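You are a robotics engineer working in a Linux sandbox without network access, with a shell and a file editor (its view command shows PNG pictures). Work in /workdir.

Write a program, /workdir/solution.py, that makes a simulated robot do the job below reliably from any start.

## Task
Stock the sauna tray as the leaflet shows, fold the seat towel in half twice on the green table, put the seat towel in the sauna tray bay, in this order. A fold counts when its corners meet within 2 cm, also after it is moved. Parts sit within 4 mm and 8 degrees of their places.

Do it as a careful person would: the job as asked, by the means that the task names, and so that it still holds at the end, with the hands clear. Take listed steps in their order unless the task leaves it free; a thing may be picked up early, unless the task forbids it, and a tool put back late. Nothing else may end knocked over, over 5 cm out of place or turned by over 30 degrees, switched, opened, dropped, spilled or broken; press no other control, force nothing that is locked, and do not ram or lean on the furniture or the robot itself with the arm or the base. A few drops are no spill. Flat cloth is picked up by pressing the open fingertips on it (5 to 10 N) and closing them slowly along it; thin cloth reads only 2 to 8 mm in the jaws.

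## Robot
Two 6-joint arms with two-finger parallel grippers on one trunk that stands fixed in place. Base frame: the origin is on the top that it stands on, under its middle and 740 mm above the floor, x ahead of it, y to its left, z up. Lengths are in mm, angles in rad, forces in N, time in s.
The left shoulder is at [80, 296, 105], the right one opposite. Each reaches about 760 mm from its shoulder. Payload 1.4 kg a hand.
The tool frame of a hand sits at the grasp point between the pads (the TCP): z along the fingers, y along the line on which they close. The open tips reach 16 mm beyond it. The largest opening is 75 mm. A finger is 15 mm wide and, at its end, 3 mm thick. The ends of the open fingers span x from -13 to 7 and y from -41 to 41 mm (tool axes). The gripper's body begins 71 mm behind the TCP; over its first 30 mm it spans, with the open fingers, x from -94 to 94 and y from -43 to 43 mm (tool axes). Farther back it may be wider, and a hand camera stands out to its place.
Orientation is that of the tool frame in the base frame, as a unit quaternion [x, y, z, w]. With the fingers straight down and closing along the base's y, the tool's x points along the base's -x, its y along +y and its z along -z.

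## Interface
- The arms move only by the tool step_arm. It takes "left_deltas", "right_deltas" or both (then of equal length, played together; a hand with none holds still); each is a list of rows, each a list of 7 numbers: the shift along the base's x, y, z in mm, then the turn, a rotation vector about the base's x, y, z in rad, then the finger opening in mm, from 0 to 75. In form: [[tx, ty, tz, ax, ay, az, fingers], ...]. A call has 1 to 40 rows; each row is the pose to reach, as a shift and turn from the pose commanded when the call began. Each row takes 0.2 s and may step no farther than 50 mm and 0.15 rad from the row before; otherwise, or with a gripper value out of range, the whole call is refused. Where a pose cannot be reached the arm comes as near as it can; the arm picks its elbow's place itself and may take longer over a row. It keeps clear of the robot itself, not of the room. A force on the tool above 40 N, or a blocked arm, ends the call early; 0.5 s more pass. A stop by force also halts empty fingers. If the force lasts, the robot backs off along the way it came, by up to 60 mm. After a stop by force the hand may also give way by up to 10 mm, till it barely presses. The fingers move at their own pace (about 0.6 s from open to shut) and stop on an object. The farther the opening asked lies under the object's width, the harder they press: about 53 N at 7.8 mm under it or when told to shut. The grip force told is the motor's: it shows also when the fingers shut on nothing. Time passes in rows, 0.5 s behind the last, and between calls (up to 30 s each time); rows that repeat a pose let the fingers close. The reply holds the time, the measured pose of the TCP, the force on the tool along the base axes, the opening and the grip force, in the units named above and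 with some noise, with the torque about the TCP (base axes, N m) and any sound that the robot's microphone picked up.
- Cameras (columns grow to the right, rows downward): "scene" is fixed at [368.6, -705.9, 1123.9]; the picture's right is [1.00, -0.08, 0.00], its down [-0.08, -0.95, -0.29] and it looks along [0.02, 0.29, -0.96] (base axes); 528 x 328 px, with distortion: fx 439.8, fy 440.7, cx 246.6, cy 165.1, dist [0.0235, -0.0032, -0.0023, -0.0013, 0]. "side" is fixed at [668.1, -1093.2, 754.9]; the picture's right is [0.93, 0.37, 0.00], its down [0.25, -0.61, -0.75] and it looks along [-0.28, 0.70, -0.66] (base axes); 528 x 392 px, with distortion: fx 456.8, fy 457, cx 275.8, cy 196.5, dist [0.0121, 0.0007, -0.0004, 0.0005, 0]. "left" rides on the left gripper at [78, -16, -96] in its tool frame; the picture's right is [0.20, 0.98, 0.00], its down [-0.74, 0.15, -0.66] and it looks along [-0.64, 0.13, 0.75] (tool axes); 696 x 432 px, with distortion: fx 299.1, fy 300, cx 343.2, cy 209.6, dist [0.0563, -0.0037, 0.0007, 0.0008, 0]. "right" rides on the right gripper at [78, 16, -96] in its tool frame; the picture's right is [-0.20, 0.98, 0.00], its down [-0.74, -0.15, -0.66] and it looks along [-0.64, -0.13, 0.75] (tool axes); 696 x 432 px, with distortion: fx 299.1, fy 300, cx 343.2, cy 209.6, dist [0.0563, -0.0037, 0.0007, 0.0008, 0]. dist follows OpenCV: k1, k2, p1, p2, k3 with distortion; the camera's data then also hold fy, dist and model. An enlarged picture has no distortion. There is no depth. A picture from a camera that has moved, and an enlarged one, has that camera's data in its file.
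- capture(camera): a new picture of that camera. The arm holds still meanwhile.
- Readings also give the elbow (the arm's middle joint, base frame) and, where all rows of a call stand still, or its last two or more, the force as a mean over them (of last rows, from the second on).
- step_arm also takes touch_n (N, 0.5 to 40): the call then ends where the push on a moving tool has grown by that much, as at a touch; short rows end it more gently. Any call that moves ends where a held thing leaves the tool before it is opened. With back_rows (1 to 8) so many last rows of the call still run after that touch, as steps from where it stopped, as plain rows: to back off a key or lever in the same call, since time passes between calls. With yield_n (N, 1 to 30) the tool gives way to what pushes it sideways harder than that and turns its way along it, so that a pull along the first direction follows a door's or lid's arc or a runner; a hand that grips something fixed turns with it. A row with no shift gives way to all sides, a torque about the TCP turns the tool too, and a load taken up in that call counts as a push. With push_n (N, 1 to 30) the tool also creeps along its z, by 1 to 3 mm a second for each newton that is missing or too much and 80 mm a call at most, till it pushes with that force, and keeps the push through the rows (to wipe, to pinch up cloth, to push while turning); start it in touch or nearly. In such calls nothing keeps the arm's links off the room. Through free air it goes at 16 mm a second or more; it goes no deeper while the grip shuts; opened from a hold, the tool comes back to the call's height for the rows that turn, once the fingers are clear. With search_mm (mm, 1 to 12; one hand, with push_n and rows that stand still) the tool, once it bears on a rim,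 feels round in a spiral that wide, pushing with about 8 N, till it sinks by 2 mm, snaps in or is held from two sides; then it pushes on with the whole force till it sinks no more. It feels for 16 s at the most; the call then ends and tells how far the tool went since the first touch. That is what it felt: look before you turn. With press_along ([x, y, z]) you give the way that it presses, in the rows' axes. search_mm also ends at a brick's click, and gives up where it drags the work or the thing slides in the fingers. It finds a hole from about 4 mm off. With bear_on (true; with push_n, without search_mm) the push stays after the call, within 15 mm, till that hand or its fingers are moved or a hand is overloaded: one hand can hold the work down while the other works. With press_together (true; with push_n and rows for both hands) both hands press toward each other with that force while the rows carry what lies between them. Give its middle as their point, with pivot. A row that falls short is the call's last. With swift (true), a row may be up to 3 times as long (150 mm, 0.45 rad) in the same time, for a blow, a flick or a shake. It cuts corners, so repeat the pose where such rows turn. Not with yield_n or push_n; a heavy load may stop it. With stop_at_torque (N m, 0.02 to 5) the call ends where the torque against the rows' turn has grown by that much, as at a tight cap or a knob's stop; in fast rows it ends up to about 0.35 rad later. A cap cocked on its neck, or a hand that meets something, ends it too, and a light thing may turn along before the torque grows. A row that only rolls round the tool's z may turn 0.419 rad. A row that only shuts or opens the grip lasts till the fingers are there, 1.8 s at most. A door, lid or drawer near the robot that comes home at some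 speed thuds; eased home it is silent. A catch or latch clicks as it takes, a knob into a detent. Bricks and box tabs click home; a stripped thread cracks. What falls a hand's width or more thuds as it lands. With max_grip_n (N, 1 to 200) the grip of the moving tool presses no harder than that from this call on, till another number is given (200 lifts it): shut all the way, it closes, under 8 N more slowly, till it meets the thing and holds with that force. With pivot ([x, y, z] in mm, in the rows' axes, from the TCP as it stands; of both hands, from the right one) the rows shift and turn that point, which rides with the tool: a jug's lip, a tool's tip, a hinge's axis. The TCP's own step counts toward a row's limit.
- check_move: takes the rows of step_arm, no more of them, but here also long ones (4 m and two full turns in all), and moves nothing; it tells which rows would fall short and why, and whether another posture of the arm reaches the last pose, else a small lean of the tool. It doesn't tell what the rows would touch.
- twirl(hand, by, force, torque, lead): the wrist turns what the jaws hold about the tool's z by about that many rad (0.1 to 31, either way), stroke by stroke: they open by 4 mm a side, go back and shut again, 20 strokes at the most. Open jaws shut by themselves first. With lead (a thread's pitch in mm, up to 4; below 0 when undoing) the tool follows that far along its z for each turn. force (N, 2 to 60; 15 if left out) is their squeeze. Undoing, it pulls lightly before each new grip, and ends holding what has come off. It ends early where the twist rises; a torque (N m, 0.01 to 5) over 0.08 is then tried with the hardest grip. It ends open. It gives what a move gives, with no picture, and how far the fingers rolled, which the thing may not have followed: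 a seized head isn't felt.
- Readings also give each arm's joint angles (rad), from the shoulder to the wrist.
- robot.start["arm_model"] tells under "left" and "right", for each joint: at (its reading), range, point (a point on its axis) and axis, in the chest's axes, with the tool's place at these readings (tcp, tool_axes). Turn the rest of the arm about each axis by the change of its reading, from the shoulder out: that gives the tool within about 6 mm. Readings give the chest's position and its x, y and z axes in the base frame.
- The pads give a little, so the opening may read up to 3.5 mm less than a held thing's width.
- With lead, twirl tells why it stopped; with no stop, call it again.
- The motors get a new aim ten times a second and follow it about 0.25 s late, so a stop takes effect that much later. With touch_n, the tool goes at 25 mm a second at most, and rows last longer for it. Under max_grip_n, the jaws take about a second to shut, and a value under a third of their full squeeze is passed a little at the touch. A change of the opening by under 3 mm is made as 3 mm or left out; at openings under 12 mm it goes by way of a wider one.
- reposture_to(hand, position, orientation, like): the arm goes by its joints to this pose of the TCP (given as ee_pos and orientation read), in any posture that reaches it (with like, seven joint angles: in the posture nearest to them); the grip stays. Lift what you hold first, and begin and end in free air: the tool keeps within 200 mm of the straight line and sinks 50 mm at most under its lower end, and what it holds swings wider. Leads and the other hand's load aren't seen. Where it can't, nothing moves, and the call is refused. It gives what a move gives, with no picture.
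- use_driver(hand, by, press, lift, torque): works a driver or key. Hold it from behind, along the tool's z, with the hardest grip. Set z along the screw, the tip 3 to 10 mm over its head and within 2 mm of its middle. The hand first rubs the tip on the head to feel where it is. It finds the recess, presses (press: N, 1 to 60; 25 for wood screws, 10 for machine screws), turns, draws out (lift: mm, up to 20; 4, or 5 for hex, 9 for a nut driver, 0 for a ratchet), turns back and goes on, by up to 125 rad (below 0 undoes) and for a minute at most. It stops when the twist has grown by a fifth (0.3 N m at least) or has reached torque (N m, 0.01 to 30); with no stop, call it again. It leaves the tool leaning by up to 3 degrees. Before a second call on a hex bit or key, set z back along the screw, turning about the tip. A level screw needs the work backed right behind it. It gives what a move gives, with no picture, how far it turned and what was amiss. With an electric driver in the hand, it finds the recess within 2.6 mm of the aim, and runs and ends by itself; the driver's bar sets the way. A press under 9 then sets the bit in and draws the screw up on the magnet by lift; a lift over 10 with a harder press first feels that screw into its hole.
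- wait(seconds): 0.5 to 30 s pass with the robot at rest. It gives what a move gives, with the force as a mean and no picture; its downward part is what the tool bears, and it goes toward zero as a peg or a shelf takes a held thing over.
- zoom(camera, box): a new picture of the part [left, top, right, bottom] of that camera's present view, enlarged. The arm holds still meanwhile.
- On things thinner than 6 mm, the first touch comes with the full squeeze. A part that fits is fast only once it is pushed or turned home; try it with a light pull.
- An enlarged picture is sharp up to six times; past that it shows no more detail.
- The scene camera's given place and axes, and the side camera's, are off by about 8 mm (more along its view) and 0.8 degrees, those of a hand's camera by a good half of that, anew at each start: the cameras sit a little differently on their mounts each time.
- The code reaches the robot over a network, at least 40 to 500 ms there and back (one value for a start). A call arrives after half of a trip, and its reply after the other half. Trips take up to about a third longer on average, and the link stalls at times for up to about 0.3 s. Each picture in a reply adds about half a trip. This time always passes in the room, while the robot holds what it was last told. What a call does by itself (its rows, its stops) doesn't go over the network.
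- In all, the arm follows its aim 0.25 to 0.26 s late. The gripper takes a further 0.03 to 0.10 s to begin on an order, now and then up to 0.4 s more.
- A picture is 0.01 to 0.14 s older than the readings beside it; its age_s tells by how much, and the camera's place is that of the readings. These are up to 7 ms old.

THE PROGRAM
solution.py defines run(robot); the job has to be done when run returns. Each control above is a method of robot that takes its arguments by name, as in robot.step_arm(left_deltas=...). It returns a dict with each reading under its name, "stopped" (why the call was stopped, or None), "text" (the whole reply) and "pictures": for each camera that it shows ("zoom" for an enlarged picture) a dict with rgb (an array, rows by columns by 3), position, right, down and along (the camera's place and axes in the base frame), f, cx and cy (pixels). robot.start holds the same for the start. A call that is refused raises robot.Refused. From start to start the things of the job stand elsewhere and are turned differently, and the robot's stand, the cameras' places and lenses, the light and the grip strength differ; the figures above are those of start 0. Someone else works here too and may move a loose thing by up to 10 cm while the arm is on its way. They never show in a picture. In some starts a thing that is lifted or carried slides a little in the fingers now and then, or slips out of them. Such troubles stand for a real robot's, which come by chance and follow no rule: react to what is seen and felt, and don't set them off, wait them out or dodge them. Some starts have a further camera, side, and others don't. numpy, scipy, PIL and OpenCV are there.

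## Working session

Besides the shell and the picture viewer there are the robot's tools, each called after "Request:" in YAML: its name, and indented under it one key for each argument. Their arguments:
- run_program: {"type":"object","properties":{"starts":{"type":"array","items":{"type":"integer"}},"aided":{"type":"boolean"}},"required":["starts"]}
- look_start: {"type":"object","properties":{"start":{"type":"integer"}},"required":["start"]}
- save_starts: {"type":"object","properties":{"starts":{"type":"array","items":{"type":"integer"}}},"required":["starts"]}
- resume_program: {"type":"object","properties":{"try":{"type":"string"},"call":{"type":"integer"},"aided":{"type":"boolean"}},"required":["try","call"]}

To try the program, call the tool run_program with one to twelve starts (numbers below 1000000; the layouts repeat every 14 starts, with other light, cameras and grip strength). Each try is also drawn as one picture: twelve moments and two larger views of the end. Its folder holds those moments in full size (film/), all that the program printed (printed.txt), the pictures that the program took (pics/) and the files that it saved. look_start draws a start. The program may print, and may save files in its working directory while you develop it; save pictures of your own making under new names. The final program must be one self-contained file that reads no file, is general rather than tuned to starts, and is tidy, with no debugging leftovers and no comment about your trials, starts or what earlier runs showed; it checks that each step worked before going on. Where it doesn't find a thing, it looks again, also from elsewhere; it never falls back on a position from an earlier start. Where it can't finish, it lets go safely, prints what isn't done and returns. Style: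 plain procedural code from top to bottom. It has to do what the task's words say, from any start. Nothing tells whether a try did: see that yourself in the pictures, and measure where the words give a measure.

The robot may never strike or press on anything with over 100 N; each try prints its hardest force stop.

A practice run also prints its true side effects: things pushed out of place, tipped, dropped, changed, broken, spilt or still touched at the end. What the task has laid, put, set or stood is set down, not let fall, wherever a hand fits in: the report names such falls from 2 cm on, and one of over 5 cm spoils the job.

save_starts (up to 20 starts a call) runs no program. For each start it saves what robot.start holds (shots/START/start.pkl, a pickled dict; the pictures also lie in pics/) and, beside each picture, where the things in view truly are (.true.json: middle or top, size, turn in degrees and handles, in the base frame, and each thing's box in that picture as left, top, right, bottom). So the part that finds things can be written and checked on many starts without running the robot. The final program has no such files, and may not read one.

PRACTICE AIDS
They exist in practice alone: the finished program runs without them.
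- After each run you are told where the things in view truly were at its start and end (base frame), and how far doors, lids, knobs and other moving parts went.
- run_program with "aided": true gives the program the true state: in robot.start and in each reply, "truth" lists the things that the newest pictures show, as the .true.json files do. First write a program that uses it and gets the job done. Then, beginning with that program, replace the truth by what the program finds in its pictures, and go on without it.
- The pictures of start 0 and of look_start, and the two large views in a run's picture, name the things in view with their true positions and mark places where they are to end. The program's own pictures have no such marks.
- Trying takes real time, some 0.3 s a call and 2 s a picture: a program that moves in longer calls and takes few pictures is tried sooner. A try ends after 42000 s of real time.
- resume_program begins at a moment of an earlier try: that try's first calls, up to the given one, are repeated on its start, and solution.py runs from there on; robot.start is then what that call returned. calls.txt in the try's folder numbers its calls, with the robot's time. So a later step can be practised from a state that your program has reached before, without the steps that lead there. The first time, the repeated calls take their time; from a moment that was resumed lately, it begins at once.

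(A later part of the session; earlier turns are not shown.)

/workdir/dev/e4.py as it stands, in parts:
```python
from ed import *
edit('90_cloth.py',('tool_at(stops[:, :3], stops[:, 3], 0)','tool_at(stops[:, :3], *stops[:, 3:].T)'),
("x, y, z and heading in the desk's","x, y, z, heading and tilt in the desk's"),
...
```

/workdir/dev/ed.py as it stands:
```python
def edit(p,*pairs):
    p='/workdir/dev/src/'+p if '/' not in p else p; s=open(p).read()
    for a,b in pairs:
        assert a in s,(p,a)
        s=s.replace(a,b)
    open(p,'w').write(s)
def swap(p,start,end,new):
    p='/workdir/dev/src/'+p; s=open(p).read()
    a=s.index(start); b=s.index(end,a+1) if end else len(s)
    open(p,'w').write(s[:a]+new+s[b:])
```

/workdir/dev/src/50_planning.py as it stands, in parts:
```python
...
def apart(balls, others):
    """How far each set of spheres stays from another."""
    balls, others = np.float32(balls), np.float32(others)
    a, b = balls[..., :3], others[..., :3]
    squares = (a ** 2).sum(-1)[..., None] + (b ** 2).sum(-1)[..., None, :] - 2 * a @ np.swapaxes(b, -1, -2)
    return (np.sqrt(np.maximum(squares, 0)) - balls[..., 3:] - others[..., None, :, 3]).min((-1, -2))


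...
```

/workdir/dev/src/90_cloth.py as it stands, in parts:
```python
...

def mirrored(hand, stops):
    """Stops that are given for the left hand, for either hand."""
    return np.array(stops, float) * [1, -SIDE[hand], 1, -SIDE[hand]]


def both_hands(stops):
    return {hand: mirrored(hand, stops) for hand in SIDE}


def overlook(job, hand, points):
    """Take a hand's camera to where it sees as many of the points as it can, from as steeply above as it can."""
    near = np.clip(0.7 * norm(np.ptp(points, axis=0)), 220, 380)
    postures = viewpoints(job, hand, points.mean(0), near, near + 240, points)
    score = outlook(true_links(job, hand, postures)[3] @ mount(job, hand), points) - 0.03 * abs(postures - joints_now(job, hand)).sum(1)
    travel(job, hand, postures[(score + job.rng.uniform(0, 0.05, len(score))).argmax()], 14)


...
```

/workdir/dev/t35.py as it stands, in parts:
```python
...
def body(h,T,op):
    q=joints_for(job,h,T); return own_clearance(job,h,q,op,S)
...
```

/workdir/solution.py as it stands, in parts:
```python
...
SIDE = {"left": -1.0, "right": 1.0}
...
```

```bash
cd /workdir; cat dev/src/92_spreading.py dev/src/99_run.py
```

```text
# ---------------------------------------------------------------- spreading the towel

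# Where over the desk the towel hangs, the left hand's heading there, and the rolls that a hand may take on the way.
HANG_X, HANG_Z, HANG_YAW = 60, 410, -1.05
ROLLS = np.linspace(-1.9, 1.9, 13)


def desk_place(job, hand):
    return (inv(job.desk) @ tool_now(job, hand))[:3, 3]


def half_span(job):
    return norm(desk_place(job, "left") - desk_place(job, "right")) / 2


def edge_frame(tips):
    """The frame on the table midway between the left and right hand's tips; x is square to the edge, ahead of the hands."""
    left, right = tips["left"].point, tips["right"].point
    return shift(*(left + right)[:2] / 2, 0) @ turn(2, heading(left - right) - np.pi / 2)


def corners_of(edge, frame, end):
    """For each hand, the outline's corner on its side, at the frame's near end (-1) or far end (1)."""
    return {hand: farthest(edge, frame[:3, :3] @ [end, -SIDE[hand], 0]) for hand in SIDE}


def span(tips):
    return norm(tips["left"].point - tips["right"].point)


def unlike_hem(edge, tips, first, second):
    """How unlike a short edge of the towel the outline is, from one of its tips on to another."""
    steps = [(tip.index - first.index) % len(edge) for tip in (second, *tips)]
    return min(abs(2 * steps[0] - TOWEL_SIDES[0]) / 25, 2) + 0.8 * min(sum(0 < step < steps[0] for step in steps), 2)


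def hoist_costs(job, places):
    """The ways to lift the towel from each hand's place to where it hangs, in steps at which the hands may roll.

    Gives each hand's poses by step and roll, and what the best way on costs by step and both hands' rolls.
    """
    flat = {hand: complex(*apply(inv(job.desk), place[None])[0, :2]) for hand, place in places.items()}
    middle, share = np.mean(list(flat.values())) + 1e-6, np.clip(np.arange(-2, 13) / 12, 0, 1)
    poses, own, bodies = {}, dict.fromkeys(SIDE, np.zeros((1, 1))), {hand: np.vstack(body_now(job, hand))[None, None] for hand in SIDE}
    for hand, place in places.items():
        offset = flat[hand] - middle
        way = middle + share * (HANG_X - middle) + offset * (-SIDE[hand] * 1j * min(abs(offset), 125) / offset) ** share
        points = apply(job.desk, np.c_[way.real, way.imag, np.linspace(place[2] + 35, HANG_Z, len(share))])[:, None]
        yaws = heading(points - arm_foot(hand)) + ROLLS
        poses[hand] = tool_at(points, yaws, 0)
        room, bodies[hand] = own_clearance(job, hand, within_reach(job, hand, poses[hand]), 5, solids_but(job))
        astray = yaws - heading(job.desk[:3, 0]) + SIDE[hand] * HANG_YAW
        own[hand] = np.maximum(12 - room, 0) ** 2 + astray ** 2 * (0.1 + 100 * (share[:, None] == 1))
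    between = np.array([apart(left[:, None], right) for left, right in zip(*(np.broadcast_to(body, (len(share), *body.shape[1:])) for body in bodies.values()))])
    costs = own["left"][:, :, None] + own["right"][:, None] + np.maximum(ARM_GAP + 16 - between, 0) ** 2
    for step in reversed(range(len(share) - 1)):
        costs[step] += cv2.erode(costs[step + 1], None)
    return poses, costs


def nearest_roll(poses, tool):
    return (poses[0, :, :3, 1] @ tool[:3, 1]).argmax()


def hoist(job, hands):
    """Lift the towel till it hangs from the hands, which roll on the way so as to keep apart."""
    poses, costs = hoist_costs(job, {hand: tool_now(job, hand)[:3, 3] for hand in hands})
    rolls = [[nearest_roll(poses[hand], tool_now(job, hand)) if hand in hands else 0 for hand in SIDE]]
    cells = np.argwhere(costs[0] >= 0)
    for cost in costs[1:]:
        rolls.append(cells[np.where(abs(cells - rolls[-1]).max(1) < 2, cost.ravel(), np.inf).argmin()])
    draw(job, {hand: poses[hand][np.arange(len(costs)), roll] for hand, roll in zip(SIDE, np.transpose(rolls)) if hand in hands}, 30)


def pinches_in_reach(job, hand, edge, tips):
    """For each tip at or close to which the hand has room to pinch: the tip, what it is worth, and the ways to pinch it."""
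    for tip in tips:
        for aside in (0, 14, -14, 24, -24):
            with suppress(Trouble):
                spot = corner_at(edge, (tip.index + aside) % len(edge))
                plans = plan_pinches(job, hand, spot, across(spot.inward), 31)
                if plans[0].score > 0:
                    yield tip, 0.3 * tip.merit - 0.02 * abs(aside) + job.rng.uniform(0, 0.3), plans
                    break


def best_together(job, lefts, rights):
    """The score of the best two of these pinches from which the hands can lift the towel, and the two."""
    poses, costs = hoist_costs(job, {plan.hand: plan.poses[-1, :3, 3] for plan in (lefts[0], rights[0])})
    rolls, bodies = [], []
    for hand, plans in zip(SIDE, (lefts, rights)):
        rolls.append([nearest_roll(poses[hand], plan.poses[-1]) for plan in plans])
        tools = shift(0, 0, [0, 60 * (hand == "right")]) @ [plan.poses[[-1, 0]] for plan in plans]
        bodies.append(own_clearance(job, hand, joints_for(job, hand, tools), 40, [])[1].reshape(len(plans), -1, 4))
    cost = costs[0][np.ix_(*rolls)] + 3 * np.maximum(ARM_GAP + 16 - apart(bodies[0][:, None], bodies[1]), 0) ** 2
    scores = 0.07 * np.add.outer([plan.score for plan in lefts], [plan.score for plan in rights]) - cost / 200
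    i, j = np.unravel_index(scores.argmax(), scores.shape)
    return scores[i, j], [lefts[i], rights[j]]


def choose_pinches(job, edge):
    """A pinch for each hand, most likely at the two ends of a short edge; or for one hand if no two can be made."""
    found, pairs = tips_of(edge), []
    options = {hand: list(pinches_in_reach(job, hand, edge, found[:8])) for hand in SIDE}
    choices = [(merit + 0.07 * plans[0].score - 5, plans[:1]) for hand in SIDE for _, merit, plans in options[hand]]
    for (left, left_merit, lefts), (right, right_merit, rights) in product(*options.values()):
        tips = {"left": lefts[0].tip, "right": rights[0].tip}
        askew = np.arccos(edge_frame(tips)[:3, 0] @ job.desk[:3, 0])
        unlike = min(unlike_hem(edge, found, left, right), unlike_hem(edge, found, right, left))
        if span(tips) > 170 and askew < 2:
            pairs.append((left_merit + right_merit - 0.2 * askew - unlike, lefts, rights))
    for merit, lefts, rights in sorted(pairs, key=lambda pair: -pair[0])[:8]:
        score, plans = best_together(job, lefts, rights)
        choices.append((merit + score, plans))
    if not choices:
        raise Trouble("the towel lies out of reach")
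    return max(choices, key=lambda choice: choice[0])[1]


def stretch(job):
    """Part the hands till the cloth that hangs from them holds them back. Gives half their distance."""
    lags = []
    while half_span(job) < 250 and (len(lags) < 2 or lags[-1] < 7):
        wanted = half_span(job) + 14
        sweep(job, both_hands([(HANG_X, wanted, HANG_Z, HANG_YAW, 0)]), 8)
        lags.append(wanted - half_span(job))
    sweep(job, both_hands([(HANG_X, half_span(job) - sum(lags[-2:]) - 6, HANG_Z, HANG_YAW, 0)]))
    return half_span(job)


def lay_out(job, hands):
    """Let the towel hang from the hands, and draw it away from the robot so that its lower part trails on the table.

    The length for which there is no room goes into a pleat, and the held edge comes to lie flat beyond that.
    If it is longer than a short edge, it is laid aside, so that the towel's right edge can be taken next.
    """
    hoist(job, hands)
    half = min(stretch(job), 175) if len(hands) == 2 else 0
    stops = [(HANG_X, 385, 0), (190, 335, 0), (275, 285, 0), (285, 200, 0.1), (220, 90, 0.2), (235, 50, 0.3), (290, 34, 0.3)]
    ways = both_hands([(x, half, z, HANG_YAW, tilt) for x, z, tilt in stops])
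    if 2 * half > TOWEL_SIDES[0]:
        ways["left"][3:, :2] = [(240, 200), (170, 220), (140, 225), (130, 230)]
        ways["right"][3:, :2] = [(275, -90), (255, 20), (250, 45), (250, 60)]
    sweep(job, {hand: ways[hand] for hand in hands})
    let_down(job, {hand: job.desk[:3, :3] @ [-1, SIDE[hand], 0] for hand in hands})


def free_hands(job, lifted=45):
    """Lay out what the hands have lifted of the towel so high, with one hand if both can't; let go, and park the arms."""
    hands = sorted((hand for hand in SIDE if tool_now(job, hand)[2, 3] > lifted), key=lambda hand: gap(job, hand))
    for count in (2, 1, 0, 0):
        hands = [hand for hand in hands if holds_cloth(job, hand)][:count]
        for step, hand in product((release, park), SIDE):
            job.arms[hand].sheets = 1
            if hand not in hands:
                with suppress(Trouble):
                    step(job, hand)
        if hands:
            with suppress(Trouble):
                lay_out(job, hands)


def spread(job):
    """Lay the towel out till a short edge lies straight, with both its corners flat, towards the robot. Gives the corners."""
    for attempt in range(7):
        for edge in islice(towel_outlines(job), 2):
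            corners = corners_of(edge, job.desk, -1)
            hem = inv(job.desk) @ edge_frame(corners)
            if (attempt and all(corner.square and corner.runs.min() > 50 for corner in corners.values())
                    and abs(span(corners) - TOWEL_SIDES[0]) < 18 and hem[0, 0] > 0.9 and hem[0, 3] < 160):
                return corners
        try:
            plans = choose_pinches(job, edge)
            for plan in plans:
                take_tip(job, plan.hand, plan.tip, plan.yaw)
            lay_out(job, [plan.hand for plan in plans])
        except Trouble as trouble:
            print(f"Trying again: {trouble}.")
            free_hands(job, 0)
    raise Trouble("the towel would not lie flat")


# ---------------------------------------------------------------- the job

def prepare(job):
    """Clear the scene camera's view, find everything, and learn the right arm's errors."""
    if tool_now(job, "right")[1, 3] > -450:
        rise(job, "right")
    follow(job, {"right": np.array([joints_now(job, "right"), PARKED["right"]])})
    survey(job)
    shift_world(job, calibrate(job) @ inv(job.tray))


def finish_towel(job):
    """Fold the towel and lay it in the bay, going on from however it lies."""
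    free_hands(job)
    stow(job, fold_towel(job))


def persist(job, step, tries):
    """Do a step, and begin it again when it goes wrong."""
    for _ in range(tries - 1):
        try:
            return step(job)
        except Trouble as trouble:
            print(f"Trying again: {trouble}.")
    step(job)


def give_up(job, trouble):
    """Put down what the hands hold, take them out of the way, and tell what is left to do."""
    with suppress(Trouble):
        if job.load:
            lower(job, "right", shift(0, 0, -load_pose(job)[2, 3] - 30) @ tool_now(job, "right"))
            let_go(job, job.load.width + PICK_PLAY)
        free_hands(job)
    undone = [f"the {name} is not stocked" for name in PARTS if name not in job.stocked]
    undone += ["the towel is not folded twice"] * (job.folds < 2) + ["the towel is not laid in the bay"]
    print(f"Stopped because {trouble}. Not done: {'; '.join(undone)}.")


def run(robot):
    job = begin(robot)
    try:
        persist(job, prepare, 3)
        for name in PARTS:
            stock(job, name)
        persist(job, prepare_desk, 3)
        persist(job, finish_towel, 10)
        print("The tray is stocked, and the folded towel lies in its bay.")
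    except Trouble as trouble:
        give_up(job, trouble)
```

```bash
cd /workdir; cat dev/src/95_folding.py; cat dev/t78.py; cat dev/dry.py
```

```text
# ---------------------------------------------------------------- folding the towel

MIRROR_X, MIRROR_Y = np.diag([-1.0, 1, 1, 1]), np.diag([1.0, -1, 1, 1])
PACKET = TOWEL_SIDES / 2
# Where two layers are pinched and turned over, the lower one falls this much short; the first fold leaves it longer.
SHORTFALL = 13.0
# The upper layers slip back this far on the way into the bay; the second fold lays them as far ahead.
SHEAR = 5.0


def take_edge(job, corners, yaws):
    """Pinch a corner with each hand in turn, at headings that are given in the edge's frame, and better the corners by the closer looks.

    Gives the edge's frame and the grips in it.
    """
    sheets = {"left": 1, "right": corners["right"].layers}
    plans = {hand: take_tip(job, hand, corners[hand], heading(edge_frame(corners)[:3, 0]) + yaw, sheets[hand]) for hand, yaw in yaws.items()}
    corners.update({hand: plan.tip for hand, plan in plans.items()})
    frame = edge_frame(corners)
    return frame, widened({hand: inv(frame) @ plan.grip for hand, plan in plans.items()}, 4)


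def widened(grips, more):
    return {hand: shift(0, -SIDE[hand] * more / 2, 0) @ grip for hand, grip in grips.items()}


def move_edge(job, grips, frames, step=22):
    draw(job, {hand: frames @ grip for hand, grip in grips.items()}, step)


def sight_corners(job, frame, end, corners, layers):
    """Better the corners at an end of the frame by what each hand's own camera sees."""
    for hand in SIDE:
        corner = corners_of(towel_outline(job, [look(job, hand)], layers), frame, end)[hand]
        if corner.square:
            corners[hand] = corner


def close_fold(job, grips, frame, end, rest):
    """Bring the edge in the fingers to the frame, which lies at the towel's near end (-1) or far end (1), and let go at a height."""
    move_edge(job, grips, frame @ shift([-30 * end, 0], 0, [rest + 30, rest + 13]), 10)
    move_edge(job, grips, frame @ shift([0], 0, [rest]), 5)
    let_down(job, {hand: frame[:3, :3] @ [-end, SIDE[hand], 0] for hand in SIDE})


def turning(hand, grip, share, tilt):
    """The grip turned a share of the way to facing the other hand, and tipped by tilt or more, both about the fingertips."""
    tips, tilt = grip @ shift(0, 0, TIP_LENGTH), np.maximum(tilt + np.arcsin(grip[2, 0]), 0)
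    yaw = share * (SIDE[hand] * np.pi / 2 - heading(-grip[:3, 0]))
    return shift(*tips[:3, 3]) @ turn(2, yaw) @ shift(*-tips[:3, 3]) @ tips @ turn(1, -tilt) @ shift(0, 0, -TIP_LENGTH)


def first_fold(job, corners):
    """Hang the towel by its short edge, lay its lower half across the bench, and bring the edge back over it."""
    picked, grips = take_edge(job, corners, {"left": -2.5, "right": -1.4})
    grips["left"] = turning("left", grips["left"], 0, 0.2)
    start, lower = job.bench @ shift(PACKET[0], 0, 0) @ turn(2, np.pi / 2), {}
    move_edge(job, grips, picked @ shift([20, 40, 30], 0, [90, 220, 400]))
    move_edge(job, grips, blend(picked @ shift(30, 0, 400), start @ shift(-110, -40, 400), 3)[1:], 16)
    move_edge(job, grips, start @ shift([-80, 40, 210], [-35, 0, 0], [360, 335, 190]), 16)
    sight_corners(job, start, -1, lower, 1)
    move_edge(job, grips, start @ shift([60], 0, [80]), 16)
    sight_corners(job, start, -1, lower, 1)
    if len(lower) < 2 or abs(span(lower) - TOWEL_SIDES[0]) > 22:
        raise Trouble("the towel's lower corners do not lie flat")
    grips = widened(grips, np.clip(span(lower) - span(corners), -16, 6))
    close_fold(job, grips, edge_frame(lower) @ shift(SHORTFALL / 2, 0, 0) @ turn(2, -0.8 * SHORTFALL / span(lower)), -1, 3 * TOWEL_THICKNESS)


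def second_fold(job, near, far):
    """Turn the near half of the strip over onto the far half; the hands turn with the corners, to their own mirror image."""
    yaws = {"right": 2.98, "left": -2.45}
    corner = closer_look(job, "right", far["right"], heading(edge_frame(far)[:3, 0]) + np.pi - yaws["right"])
    picked, grips = take_edge(job, near, yaws)
    end = shift(*corner.point[:2], 0) @ turn(2, heading(corner.point - near["right"].point)) @ shift(SHEAR, span(near) / 2 - SHORTFALL, 0)
    rising = {hand: shift([40, 95, 143], 0, [34, 89, 110]) @ turning(hand, grip, np.array([0.1, 0.6, 1]), np.array([0.25, 0.55, 0.6]))
              for hand, grip in grips.items()}
    draw(job, {hand: [*picked @ poses, end @ MIRROR_X @ poses[1] @ MIRROR_Y] for hand, poses in rising.items()}, 16)
    grips = {hand: MIRROR_X @ turning(hand, grip, 0, 0.38) @ MIRROR_Y for hand, grip in grips.items()}
    grips["right"] = grips["right"] @ shift(0, 0, TIP_LENGTH) @ turn(0, -0.55) @ shift(0, 0, -TIP_LENGTH)
    move_edge(job, grips, end @ shift([-60], 0, [75]), 16)
    close_fold(job, grips, end, 1, 4.5 * TOWEL_THICKNESS)


def inspect_fold(job):
    """The near and far corners of the folded towel, if they make a rectangle of the right size."""
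    for edge in towel_outlines(job, 2 * job.folds):
        near, far = corners_of(edge, job.bench, -1), corners_of(edge, job.bench, 1)
        sides = np.array([[norm(far[hand].point - near[hand].point) for hand in SIDE], [span(near), span(far)]])
        if abs(sides.T - TOWEL_SIDES / [job.folds, 2]).max() < 24:
            return near, far
    job.folds = 0
    raise Trouble("the fold is not even")


def fold_towel(job):
    """Make the folds that the towel still lacks. Gives the corner at which its own corners meet."""
    if job.folds == 0:
        first_fold(job, spread(job))
        job.folds = 1
    if job.folds == 1:
        second_fold(job, *inspect_fold(job))
        job.folds = 2
    return inspect_fold(job)[1]["right"]


def check_bay(job):
    """See that the towel covers as much of the bay as it should when folded, and leaves the walls free."""
    view = look(job, "scene", around(TRAY, job.tray, 40))
    cloth = np.float32(view.colour[..., 1] - view.colour[..., 0] > -0.42)
    floor = grid(*np.outer(BAY_SIZE, np.linspace(-0.49, 0.49, 40)), [20]) + [*BAY_MIDDLE, 0]
    rim = edge_rectangle(*BAY_MIDDLE, TRAY_SIZE[2], *np.add(BAY_SIZE, 4), 5)[:, :3]
    covered = sample(cloth, project(view, apply(job.tray, floor))).mean()
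    overhung = sample(cv2.erode(cloth, np.ones((7, 7))), project(view, apply(job.tray, rim[rim[:, 1] > -50]))).mean()
    if abs(covered - PACKET.prod() / np.prod(BAY_SIZE)) > 0.13 or overhung > 0.15:
        raise Trouble("the towel does not lie squarely in the bay")


def stow(job, corner):
    """Scoop up the corner where the folded towel's layers end, and draw it over the bay's wall to its opposite corner."""
    check_tray(job)
    plan = take_tip(job, "right", corner, heading(corner.inward) - 0.75 * np.pi, 4)
    picked = shift(*plan.tip.point[:2], 0) @ turn(2, heading(plan.tip.inward) - 0.75 * np.pi)
    place = job.tray @ shift(*BAY_MIDDLE + PACKET * [0.5, -0.5] - [14, 2], TRAY_FLOOR)
    grip = inv(picked) @ plan.grip
    move_edge(job, {"right": grip}, picked @ shift([0], -10, 30), 8)
    grip = tool_at((grip @ shift(0, 0, TIP_LENGTH))[:3, 3] * [1, 1, 0], heading(-grip[:3, 0]), 0.3) @ shift(0, 0, -TIP_LENGTH)
    move_edge(job, {"right": grip}, np.array([picked @ shift(40, -40, 110), *place @ shift([-150, -50], [160, 48], [130, 70])]), 14)
    move_edge(job, {"right": grip}, place @ shift([0], 0, 4 * TOWEL_THICKNESS), 8)
    let_down(job, {"right": place[:3, 1]})
    park(job, "right")
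    check_bay(job)
exec(open('/workdir/dev/dry.py').read())
R=Replay('065_start122'); E=[e for e in R.rec['events'] if e[0]=='outline'][1][2]; C0=np.array(R.truth([n for n in R.looks if n<297][-1])['seat towel']['own_corners'])
def stretch(job): sweep(job, both_hands([(60, half_span(job)+10, 410, -1.05,0)])); sweep(job, both_hands([(60, 155, 410, -1.05,0)])); return float(__import__("os").environ.get("HALF",155))
def look(*a): return None
rng=np.random.default_rng(1); jit=float(sys.argv[1])
for s in map(int,sys.argv[2:]):
    job=truth_job(s); dry(job,len(sys.argv)==3); job.towel=None; job.poses={n:pocket_pose(job,n) for n in PARTS}; job.pair=99; job.room=99
    for h in SIDE: job.arms[h].sheets=1; job.reading[h+'_joint angles']=np.insert(PARKED[h],2,0)
    place_frames(job); C=np.array(job.truth['seat towel']['own_corners'])
    a,b=(X[:,0]+1j*X[:,1] for X in (C0,C)); rot=np.angle(((b-b.mean())*np.conj(a-a.mean())).sum()); d=jit*np.exp(1j*rng.uniform(0,6.3))
    T=shift(b.mean().real+d.real,b.mean().imag+d.imag,0)@turn(2,rot)@shift(-a.mean().real,-a.mean().imag,0); edge=np.c_[apply(T,E[:,:3]),E[:,3]]; C=apply(T,C0)
    towel_outline=lambda *a:edge; t0=time.time(); out=''
    try:
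        plans=choose_pinches(job,edge); out=' '.join('%s %s #%d/%.0f yaw %.0f sc %.1f'%(p.hand[0],p.tip.point[:2].round(),norm(C-p.tip.point,axis=1).argmin(),norm(C-p.tip.point,axis=1).min(),np.degrees(np.angle(np.exp(1j*p.yaw))),p.score) for p in plans)+' %.1fs'%(time.time()-t0)
        for p in plans: take_tip(job,p.hand,p.tip,p.yaw)
        lay_out(job,[p.hand for p in plans]); print(s,'ok',out,'pair %.0f room %.0f'%(job.pair,job.room))
    except Trouble as e: print(s,e,out)
# kinematic stand-in for the robot: no pictures, arms go where told
exec(open('/workdir/dev/load.py').read())
def dry(job,verbose=True):
    G=globals()
    def play(job,paths,openings=None,**o):
        job.reading=dict(job.reading); b={h:np.vstack(body_now(job,h))[None] for h in SIDE}; rs=[]
        for h,p in paths.items():
            op=np.broadcast_to((openings or {}).get(h,job.arms[h].opening),len(p))[-1]; job.arms[h].opening=op
            r,w=own_clearance(job,h,p,max(op,4),solids_but(job,'towel')); b[h]=w; job.room=min(getattr(job,'room',99),r.min())
            q=p[-1]
            if 'push_n' in o and len(set(np.round(p[:,0],6)))==1: q=joints_for(job,h,shift(0,0,min(0,24-true_links(job,h,q)[3][2,3]))@true_links(job,h,q)[3])
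            job.reading[h+'_joint angles']=np.insert(q,2,0); job.reading[h+'_finger_gap']=op or job.dry_gap; job.reading[h+'_grasp_force']=55
            T=tool_now(job,h); rs.append('%s %s lean %.0f room %.0f'%(h[0],T[:3,3].round(),np.degrees(np.arccos(-T[2,2])),r.min()))
        job.pair=min(getattr(job,'pair',99),apart(b['left'],b['right']).min())
        if verbose: print(len(p),' | '.join(rs),'pair %.0f'%apart(b['left'],b['right']).min())
    G['play']=play; job.dry_gap=4.3
def rect(T,sx,sy,layers):
    c=apply(T,np.array([[0,-sy/2,0],[sx,-sy/2,0],[sx,sy/2,0],[0,sy/2,0.]])); 
    P=np.vstack([np.linspace(a,b,int(norm(b-a)/2),endpoint=False) for a,b in zip(c,np.roll(c,-1,0))]); P[:,2]=5*layers
    return np.c_[P,np.ones(len(P))]
```

```bash
cd /workdir; cat dev/src/60_survey.py
```

```text
# ---------------------------------------------------------------- finding things

PARKED = {"right": np.array([-2.3, -0.2, 1.4, 1.0, 1.57, 0.0]), "left": np.array([0.75, -0.85, 1.8, 1.3, 1.57, 0.0])}
HEADINGS = np.arange(24) * np.pi / 12


def level(pose):
    """The pose set upright on the table."""
    return shift(pose[0, 3], pose[1, 3], 0) @ turn(2, heading(pose[:3, 0]))


def middle_of(thing, pose):
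    return apply(pose, np.array([[0, 0, thing.size[2] / 2]]))[..., 0, :]


def around(thing, pose, margin):
    """The corners of a box that encloses the thing with a margin."""
    return apply(pose, grid([-1, 1], [-1, 1], [-1, 1]) * (thing.size / 2 + margin) + [0, 0, thing.size[2] / 2])


def resting_doubt(thing, pose, sideways, yaw):
    return doubt_about(pose, shift(*middle_of(thing, pose)), (sideways, sideways, 0.8), (0.006, 0.006, yaw))


def distinct(thing, poses, scores, spacing, count):
    """The best few of the poses that differ from one another by the spacing or more."""
    poses, chosen = poses[np.argsort(-scores)], []
    while len(poses) and len(chosen) < count:
        chosen.append(poses[0])
        poses = poses[norm(around(thing, poses, 0) - around(thing, poses[0], 0), axis=2).max(1) > spacing]
    return chosen


def merit(found):
    return found.colour + found.share


def hide_parts(job, view, behind=None):
    """Mask the known parts, or only those that stand nearer to the camera than the given pose."""
    covered = SimpleNamespace(**vars(view))
    covered.hidden = view.hidden.copy()
    for name, pose in job.poses.items():
        if behind is None or norm((pose - view.pose)[:2, 3]) < norm((behind - view.pose)[:2, 3]) - 1:
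            for piece in PARTS[name].pieces:
                hide(covered, apply(pose, piece))
    return covered


def find_tray(job):
    """The tray's pose as the scene camera sees it."""
    view = look(job, "scene")
    centre = unproject(view, cv2.minMaxLoc(cv2.GaussianBlur(likeness(view, "tray"), (0, 0), 20))[3], 0)
    x, y, yaw = grid(np.arange(-75, 76, 15), np.arange(-75, 76, 15), HEADINGS).T
    poses = shift(centre[0] + x, centre[1] + y, 0) @ turn(2, yaw)
    pose = poses[colour_scores(view, TRAY, poses, 3).argmax()]
    view = hide_parts(job, look(job, "scene", around(TRAY, pose, 40)))
    found = locate(view, TRAY, pose, doubt_about(pose, view.pose, 6, 0.012) + resting_doubt(TRAY, pose, 12, 0.08))
    if found.share < 0.55:
        raise Trouble("the tray is not to be seen")
    return found.pose


def note_room(job, view):
    """Add what the view shows of the table's top and of the wall at its edge."""
    green = cv2.morphologyEx(np.uint8((likeness(view, "table") > 0.6) & (view.hidden == 0)), cv2.MORPH_OPEN, np.ones((7, 7)))
    wall = cv2.morphologyEx(np.uint8(likeness(view, "wall") > 0.7) & np.uint8(view.colour[..., 0] > 0.68), cv2.MORPH_OPEN, np.ones((3, 3)))
    pixels = np.argwhere(green - cv2.erode(green, None))[:, ::-1]
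    points = unproject(view, pixels, 0)[:, :2]
    close = (norm(points, axis=1) < 1300) & (norm(points - view.pose[:2, 3], axis=1) < 2.5 * view.pose[2, 3])
    walled = cv2.dilate(wall, np.ones((15, 15)))[pixels[:, 1], pixels[:, 0]] > 0
    job.table = cv2.convexHull(np.vstack([job.table, points[close]]).astype(np.float32))[:, 0]
    job.wall_foot = np.vstack([job.wall_foot, points[close & walled & (norm(points, axis=1) < 850)]])
    if len(job.wall_foot) > 30:
        foot = np.unique(np.round(job.wall_foot / 5), axis=0) * 5
        a, b = foot[np.random.default_rng(0).integers(len(foot), size=(2, 200))]
        across = unit(b - a + 0.1)[:, ::-1] * [1, -1]
        near = abs(foot @ across.T - (a * across).sum(1)) < 10
        dx, dy, x, y = cv2.fitLine(np.float32(foot[near[:, near.sum(0).argmax()]]), cv2.DIST_L2, 0, 0.01, 0.01)[:, 0]
        along = np.array([dx, dy]) * np.sign(dx * y - dy * x)
        job.fixtures["wall"] = solid(shift(x, y, -100) @ turn(2, heading(along)) @ shift(0, 200, 0), (4000, 400, 2000))


def on_table(job, points):
    """How far inside the table's known top the points lie."""
    outward = unit(np.roll(job.table, -1, 0) - job.table)[:, ::-1] * [1, -1]
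    return ((job.table * outward).sum(1) - points[..., :2] @ outward.T).min(-1)


def find_leaflet(job, view):
    x, y, yaw = grid(np.arange(-200, 1100, 30), np.arange(-900, 900, 30), HEADINGS).T
    poses = shift(x, y, 0) @ turn(2, yaw) @ turn(0, LEAFLET_LEAN)
    white = sample(cv2.blur(likeness(view, "paper"), (25, 25)), project(view, middle_of(LEAFLET, poses))[:, None])[:, 0]
    facing = (unit(poses[:, :2, 3] - job.tray[:2, 3]) * unit(poses[:, :2, 1])).sum(1)
    poses = poses[(white > 0.3) & (on_table(job, poses[:, :2, 3]) > 0) & (facing > 0.3)]
    found = max((locate(view, LEAFLET, pose, resting_doubt(LEAFLET, pose, 15, 0.1))
                 for pose in distinct(LEAFLET, poses, colour_scores(view, LEAFLET, poses, 2), 60, 4)), key=merit, default=None)
    if not found or found.colour < 0.3:
        raise Trouble("the leaflet is not to be seen")
    job.leaflet = found.pose
    job.fixtures["leaflet"] = solid(found.pose @ shift(0, 40, -30), LEAFLET.size + [0, 80, 30])


def stances(part):
    """The ways in which a part can stand or lie with its middle over the origin."""
    lying = [turn(0, np.pi / 2) @ turn(2, k * np.pi / 2) for k in range(1 if part.round else 4 // len(part.turns))]
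    poses = [turn(2, HEADINGS[:24 // len(part.turns)])]
    for T in lying:
        poses.append(shift(0, 0, abs(T[2, :3]) @ part.size / 2) @ turn(2, HEADINGS) @ T @ shift(0, 0, -part.size[2] / 2))
    return np.vstack(poses)


def candidates(job, view, name, places):
    """Likely poses of a part at some of these places, and their scores."""
    part = PARTS[name]
    places = np.c_[places[:, :2], ground(job, places)]
    others = [part_solid(other, pose) for other, pose in job.poses.items() if other != name] + list(job.fixtures.values())
    places = places[distance(np.c_[places + [0, 0, 9], np.zeros(len(places))][:, None], others) > 8]
    alike = np.max([likeness(view, list(COLOURS)[int(i)]) for i in set(part.skin[:, 7])], 0) * (1 - view.hidden)
    poses = (shift(*places.T)[:, None] @ stances(part)).reshape(-1, 4, 4)
    poses = poses[sample(cv2.blur(alike, (3, 3)), project(view, middle_of(part, poses))[:, None])[:, 0] > 0.4]
    poses = poses[np.argsort(-colour_scores(view, part, poses, 8))[:1200]]
    return poses, colour_scores(view, part, poses) + 0.05 * (poses[:, 2, 2] > 0.5)


def places_round(point, reach, step):
    offsets = np.arange(-reach, reach + 1, step)
    return grid(point[0] + offsets, point[1] + offsets, [0])


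def find_near(job, view, name, point, reach):
    """The best sighting of a part within reach of a point, or None."""
    part = PARTS[name]
    poses, scores = candidates(job, view, name, places_round(point, reach, 4 if reach < 30 else 8))
    sightings = [locate(view, part, pose, resting_doubt(part, pose, 3, 0.12)) for pose in distinct(part, poses, scores, 12, 4)]
    return max(sightings, key=merit, default=None)


def find_parts(job, camera):
    """Look all over the table for the parts whose places are not known; a doubtful sighting is kept as a hint."""
    places = places_round((400, -200), 650, 8)
    places = places[(on_table(job, places) > 0) & (norm(places - arm_foot("right"), axis=1) < 720)]
    whole = hide_parts(job, look(job, camera))
    places = places[norm(places - whole.pose[:3, 3], axis=1) < 2.2 * whole.pose[2, 3]]
    pixels = project(whole, places + [0, 0, 20])
    busy = sample(likeness(whole, "table") + whole.hidden, pixels[:, None], 1)[:, 0] < 0.3
    busy &= distance(np.c_[places + [0, 0, 20], np.zeros(len(places))][:, None], list(job.fixtures.values())) > 0
    tile_size = whole.size / (4.5 if camera == "scene" else 2)
    tiles, views = np.floor(pixels / tile_size), []
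    for tile in np.unique(tiles[busy], axis=0):
        if (tiles[busy] == tile).all(1).sum() > 3:
            view = look(job, camera, unproject(whole, (tile + grid([-0.3, 1.3], [-0.3, 1.3])) * tile_size, 20))
            hide(view, around(LEAFLET, job.leaflet, 5))
            views.append((view, places[(tiles == tile).all(1)]))
    for name in reversed(PARTS):
        if name in job.poses or not views:
            continue
        part, best, best_score = PARTS[name], None, 0
        poses, scores = map(np.concatenate, zip(*[candidates(job, view, name, spots) for view, spots in views]))
        for pose in distinct(part, poses, scores, 1.2 * part.size[2], 7):
            close = hide_parts(job, look(job, camera, around(part, pose, 30)), pose)
            found = find_near(job, close, name, middle_of(part, pose), 16)
            score = merit(found) - 0.12 * (ground(job, middle_of(part, found.pose)) > 0) if found else 0
            if score > best_score:
                best, best_score = found.pose, score
            if best_score > 1.18:
                break
        if best_score > 1.0:
            job.poses[name] = best
        elif best_score > 0.7 and camera == "scene":
            job.hints.append(middle_of(part, best))


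def patches(mask, size):
    """The mask's separate patches that are at least so many pixels wide, numbered from 1."""
    return cv2.connectedComponents(cv2.morphologyEx(np.uint8(mask), cv2.MORPH_OPEN, np.ones((size, size))), connectivity=4)[1]


def bare_table(view):
    """The pixels of the table: its green, and the glare or shade into which that fades without an edge."""
    red, blue, light = cv2.split(view.colour)
    shade = np.minimum(light, 0)
    green = (red + blue < 0.24 - 0.08 * shade) & (red < 0.12 - 0.08 * shade) & (view.rgb[..., 0] < 240)
    slopes = np.gradient(cv2.GaussianBlur(view.colour * np.float32([2, 2, 1]), (0, 0), 1.2), axis=(0, 1))
    labels = patches(norm(np.dstack(slopes), axis=2) < 0.03, 5)
    share = np.bincount(labels.ravel(), green.ravel()) / np.bincount(labels.ravel())
    return green | (labels > 0) & (share[labels] > 0.4)


def cloth_pixels(view, usable, scale):
    """The pixels that are clearly neither table nor shadow, grown to the sharpest edge round them."""
    red, blue, light = cv2.split(view.colour)
    table = bare_table(view)
    nearby = cv2.blur(np.float32(np.dstack([light * table * usable, table * usable])), (int(60 * scale) + 9,) * 2)
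    light = light - np.minimum(nearby[..., 0] / (nearby[..., 1] + 0.02), 0)
    warmth = red + blue + 0.3 * np.minimum(light, 0)
    shadow = (warmth < 0.1) & (blue - red < 0.2) & (light < -0.3)
    cloth = ~table & (view.rgb.min(2) < 235) & ((warmth > 0.2) & (light > -0.4) | (blue - red > 0.28))
    seeds = np.int32(cv2.erode(np.uint8(table | shadow | ~usable), None) + 2 * cv2.erode(np.uint8(cloth & usable), None))
    labels = cv2.watershed(np.uint8(np.clip(view.colour * [200, 200, 90] + [90, 90, 160], 0, 255)), seeds)
    return (labels != 1) & usable


def towel_mask(job, view):
    """The pixels of the towel, the patch on the table that has the most beige and blue in it; and those where it could be hidden."""
    view, scale = hide_parts(job, view), view.lens[0, 0] / view.pose[2, 3]
    hide(view, around(TRAY, job.tray, 3))
    for thing in (job.fixtures["leaflet"], job.fixtures["trunk"]):
        hide(view, apply(inv(thing.inverse), grid([-1, 1], [-1, 1], [-1, 1]) * (thing.half + 5)))
    for hand in SIDE:
        hide(view, arm_foot(hand) * [1, 1, 0] + grid([-42, 42], [-108, 108], [0, 12]))
    ground = unproject(view, np.dstack(np.meshgrid(*map(np.arange, view.size)))[::4, ::4], 0)
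    usable = (cv2.resize(np.float32(on_table(job, ground)), view.hidden.shape[::-1]) > 0) & (view.hidden == 0)
    labels = patches(cloth_pixels(view, usable, scale), 2 * int(1.5 * scale) + 3)
    red, blue, light = view.colour[labels > 0].T
    beige = np.bincount(labels[labels > 0], (abs(red - blue - 0.22) < 0.2) | (light > 0.45), 1)
    stripes = np.bincount(labels[labels > 0], np.clip((blue - red) / 0.3, 0, 1) * ((light < 0.3) | (blue - red > 0.25)), 1)
    if (beige * stripes).max() < (20 * scale) ** 4:
        raise Trouble("the towel is not to be seen")
    disc = cv2.getStructuringElement(cv2.MORPH_ELLIPSE, (2 * int(12 * scale) + 1,) * 2)
    cloth = cv2.morphologyEx(np.uint8(labels == (beige * stripes).argmax()), cv2.MORPH_CLOSE, disc)
    return cv2.fillPoly(cloth, cv2.findContours(cloth, cv2.RETR_EXTERNAL, cv2.CHAIN_APPROX_NONE)[0], 1), np.uint8(~usable)


def view_towel(job):
    """The scene camera's view, enlarged on the towel."""
    view = look(job, "scene")
    points = unproject(view, np.argwhere(towel_mask(job, view)[0])[:, ::-1], 0)
    return look(job, "scene", grid(*zip(points.min(0) - [50, 50, 0], points.max(0) + [50, 50, 0])))


def find_towel(job):
    """The towel as a solid."""
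    view = view_towel(job)
    (x, y), size, degrees = cv2.minAreaRect(np.float32(unproject(view, np.argwhere(towel_mask(job, view)[0])[:, ::-1], 20)[:, :2]))
    return solid(shift(x, y, 0) @ turn(2, np.radians(degrees)), (size[0] - 15, size[1] - 15, 50), min(size) / 2 - 8)


def fit_arm(job, sightings):
    """Fit the right arm's errors, and the tray's place, to the hand camera's sightings of the tray."""
    q, seen, weights = (np.array(column) for column in zip(*sightings))
    arm, spread = job.arms["right"], np.r_[ERROR_SPREAD, 15, 15, 0.015]

    def misfit(x):
        arm.errors, (dx, dy, yaw) = np.split(x * spread, [15])
        tray = job.tray @ shift(dx, dy, 0) @ turn(2, yaw)
        off = (weights @ to_vector(inv(tray) @ true_links(job, "right", q)[3] @ mount(job, "right") @ seen)[..., None])[..., 0]
        return np.r_[(off / (1 + (off ** 2).sum(1, keepdims=True) / 20) ** 0.25).ravel(), x]

    result = least_squares(misfit, np.zeros(18))
    good = norm(misfit(result.x)[:-18].reshape(-1, 6), axis=1) < 4.5
    dx, dy, yaw = (result.x * spread)[15:]
    return job.tray @ shift(dx, dy, 0) @ turn(2, yaw), good.sum()


def tour(job, hand, postures, count):
    """Stop in turn at so many of the postures, as unlike each other as can be."""
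    chosen = [nearest(postures, joints_now(job, hand))]
    while len(chosen) < count:
        chosen.append(postures[norm(postures[:, None] - chosen, axis=2).min(1).argmax()])
    while chosen:
        travel(job, hand, chosen.pop(norm(chosen - joints_now(job, hand), axis=1).argmin()), 75)
        yield joints_now(job, hand)


def calibrate(job):
    """Learn where the right hand truly is by looking at the tray from many sides. Gives the tray's pose that fits best."""
    sightings, tray, good = [], job.tray, 0
    for q in tour(job, "right", viewpoints(job, "right", apply(job.tray, np.array([[0, -50, 30]]))[0], 280, 420), 9):
        view = hide_parts(job, look(job, "right", around(TRAY, tray, 60)))
        found = locate(view, TRAY, tray, doubt_about(tray, view.pose, *((12, 0.055) if good < 4 else (6, 0.015))))
        if found.share > 0.55:
            doubt = 4 * inv(found.information + 1e-6 * np.eye(6)) + doubt_about(tray, view.pose, 0.7, 0.002)
            sightings.append((q, inv(view.pose) @ found.pose, inv(np.linalg.cholesky(doubt))))
            tray, good = fit_arm(job, sightings)
    if good < 6:
        raise Trouble("the right camera's views of the tray do not agree")
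    return tray


def landmarks(view):
    """The rays, in the camera's frame, of the picture's distinctive points, and what each looks like."""
    free = 1 - cv2.dilate(view.hidden, np.ones((25, 25)))
    keys, looks = cv2.SIFT_create(contrastThreshold=0.015).detectAndCompute(np.uint8(view.rgb.mean(2)), free)
    if len(keys) < 2:
        return np.zeros((2, 3)), np.zeros((2, 128))
    flat = (np.array([key.pt for key in keys]) - view.lens[:2, 2]) / view.lens.diagonal()[:2]
    return unit(np.c_[flat, np.ones(len(flat))]), np.sqrt(looks / looks.sum(1, keepdims=True))


def match_arms(job, shots):
    """Fit the left arm's errors so that rays to the same landmark meet. A shot is a hand, its joints and landmarks."""
    pairs = []
    for i, j in zip(*np.triu_indices(len(shots), 1)):
        (rays, looks), (other_rays, other_looks) = shots[i][2], shots[j][2]
        unlike = 2 - 2 * looks @ other_looks.T
        best, (first, second) = unlike.argmin(1), np.sort(unlike, 1)[:, :2].T
        sure = (first < 0.6 * second) & (unlike.argmin(0)[best] == np.arange(len(best)))
        pairs.append(np.c_[np.tile([i, j], (len(best), 1)), rays, other_rays[best]][sure])
    pairs, right = np.vstack(pairs), job.arms["right"].errors
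    which, rays = pairs[:, :2].astype(int), pairs[:, 2:].reshape(-1, 2, 3, 1)

    def misses(x):
        job.arms["left"].errors, job.arms["right"].errors = x[:15] * ERROR_SPREAD, right + 0.15 * x[15:] * ERROR_SPREAD
        cameras = np.array([true_links(job, hand, q)[3] @ mount(job, hand) for hand, q, _ in shots])[which]
        turned = (cameras[..., :3, :3] @ rays)[..., 0]
        normals = np.cross(unit(np.diff(cameras[..., :3, 3], axis=1)), turned)
        return (normals[:, 0] * turned[:, 1]).sum(1) / np.sqrt((normals ** 2).sum((1, 2)) + 1e-3)

    def misfit(x, scale):
        off = misses(x) / scale
        return np.r_[np.sign(off) * np.sqrt(np.log1p(off ** 2) / 2), x]

    x = np.zeros(30)
    for scale in (0.05, 0.015, 0.004):
        x = least_squares(misfit, x, args=(scale,), max_nfev=15).x
    across = np.array([hand for hand, *_ in shots])[which]
    agreeing = (abs(misses(x)) < 0.006)[across[:, 0] != across[:, 1]]
    return agreeing.sum() > max(80, 0.4 * len(agreeing))


def calibrate_left(job, point):
    """Learn where the left hand truly is from what both cameras see round a point."""
    shots = []
    for reach in (380, 450):
        for hand, count in (("right", 4), ("left", 7)):
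            for q in tour(job, hand, viewpoints(job, hand, point, reach - 100, reach + 100, point[None]), count):
                shots.append((hand, q, landmarks(look(job, hand))))
            park(job, hand)
        if match_arms(job, shots):
            return
    raise Trouble("the two hand cameras do not agree")


def shift_world(job, change):
    """Correct all that the scene camera has found by the same small move."""
    job.tray, job.leaflet, job.scene_pose = change @ [job.tray, job.leaflet, job.scene_pose]
    job.poses = {name: change @ pose for name, pose in job.poses.items()}
    job.table, job.wall_foot = (points @ change[:2, :2].T + change[:2, 3] for points in (job.table, job.wall_foot))
    for name, thing in dict(job.fixtures, towel=job.towel).items():
        if name in ("wall", "leaflet", "towel"):
            thing.inverse = np.float32(thing.inverse @ inv(change))


def survey(job):
    """Find tray, room and parts with the scene camera; the tray then serves to correct that camera's pose."""
    job.poses, job.arms["right"].errors = {}, np.zeros(15)
    seen = find_tray(job)
    job.tray = level(seen)
    job.scene_pose = job.tray @ inv(seen) @ job.scene_pose
    job.table, job.wall_foot = np.zeros((0, 2)), np.zeros((0, 2))
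    view = look(job, "scene")
    note_room(job, view)
    find_leaflet(job, view)
    find_parts(job, "scene")
    job.towel = find_towel(job)


def begin(robot):
    job = SimpleNamespace(robot=robot, reading=robot.start, arms={}, cameras={}, poses={}, fixtures={},
                          stocked=[], barred=[], hints=[], load=None, towel=None, folds=0, rng=np.random.default_rng(0))
    for camera in ("scene", *SIDE):
        job.cameras[camera] = make_view(robot.capture(camera=camera)["pictures"][camera])
    job.scene_pose = job.cameras["scene"].pose
    for hand in SIDE:
        given = inv(links(hand, joints_now(job, hand))[3]) @ job.cameras[hand].pose
        job.arms[hand] = SimpleNamespace(errors=np.zeros(15), mount=given, opening=75.0, sheets=1)
        job.fixtures[hand + " foot"] = solid(shift(*arm_foot(hand)[:2], 0), (72, 230, 68))
    job.fixtures.update(trunk=solid(np.eye(4), (120, 120, 110), 30), mast=solid(np.eye(4), (60, 60, 2000), 30))
    return job


def rise(job, hand):
    """Lift the hand straight out of the things on the table, tipping it forward to reach that high."""
    tool = tool_now(job, hand)
    outward = turn(2, heading(tool[:3, 3] - arm_foot(hand)))
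    lifted = outward @ turn(1, -0.9) @ inv(outward) @ tool
    lifted[:3, 3] = tool[:3, 3] + [0, 0, 150]
    follow(job, {hand: straight(job, hand, lifted)})
```

```bash
cd /workdir/dev; grep -n "mirrored" src/*.py x*.py hooks.py | head; python - <<'E'
from ed import *
swap('90_cloth.py','def mirrored(','def overlook(','''def both_hands(stops):
    """Stops that are given for the left hand, with their mirror image for the right."""
    return {hand: np.array(stops, float) * [1, -side, 1, -side, 1] for hand, side in SIDE.items()}


''')
edit('92_spreading.py',("    between = np.array([apart(left[:, None], right) for left, right in zip(*(np.broadcast_to(body, (len(share), *body.shape[1:])) for body in bodies.values()))])",
"""    bodies = [np.broadcast_to(body, (len(share), *body.shape[1:])) for body in bodies.values()]
    between = np.array([apart(left[:, None], right) for left, right in zip(*bodies)])"""))
E
grep -n -A8 "def both_hands" src/90_cloth.py; python names.py; python t78.py 0 0 2 8 9 10; HALF=178 python t78.py 0 0 2 8 9 10
```

```text
src/90_cloth.py:78:def mirrored(hand, stops):
src/90_cloth.py:84:    return {hand: mirrored(hand, stops) for hand in SIDE}
78:def both_hands(stops):
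79-    """Stops that are given for the left hand, with their mirror image for the right."""
80-    return {hand: np.array(stops, float) * [1, -side, 1, -side, 1] for hand, side in SIDE.items()}
81-
82-
83-def overlook(job, hand, points):
84-    """Take a hand's camera to where it sees as many of the points as it can, from as steeply above as it can."""
85-    near = np.clip(0.7 * norm(np.ptp(points, axis=0)), 220, 380)
86-    postures = viewpoints(job, hand, points.mean(0), near, near + 240, points)
unused ['run'] twice [] lines 2394
0 ok l [364. -68.] #3/3 yaw -55 sc 3.7 r [ 158. -225.] #2/32 yaw -19 sc 3.4 1.3s pair 34 room 15
2 ok l [276.  20.] #3/3 yaw -8 sc 5.3 r [ 226. -249.] #2/8 yaw -15 sc 6.0 1.3s pair 32 room 32
8 no room for the right arm to move the towel l [304.  28.] #3/3 yaw -15 sc 5.3 r [ 223. -234.] #2/8 yaw -22 sc 6.0 1.2s
9 ok l [374.  20.] #3/3 yaw -23 sc 5.3 r [ 257. -228.] #2/8 yaw -30 sc 6.0 1.3s pair 33 room 11
10 ok l [370. -18.] #3/3 yaw -43 sc 4.5 r [ 176. -212.] #2/8 yaw -49 sc 6.0 1.2s pair 35 room 11
0 ok l [364. -68.] #3/3 yaw -55 sc 3.7 r [ 158. -225.] #2/32 yaw -19 sc 3.4 1.3s pair 34 room 15
2 ok l [276.  20.] #3/3 yaw -8 sc 5.3 r [ 226. -249.] #2/8 yaw -15 sc 6.0 1.3s pair 32 room 30
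8 no room for the right arm to move the towel l [304.  28.] #3/3 yaw -15 sc 5.3 r [ 223. -234.] #2/8 yaw -22 sc 6.0 1.2s
9 ok l [374.  20.] #3/3 yaw -23 sc 5.3 r [ 257. -228.] #2/8 yaw -30 sc 6.0 1.2s pair 33 room 23
10 ok l [370. -18.] #3/3 yaw -43 sc 4.5 r [ 176. -212.] #2/8 yaw -49 sc 6.0 1.0s pair 35 room 11
```

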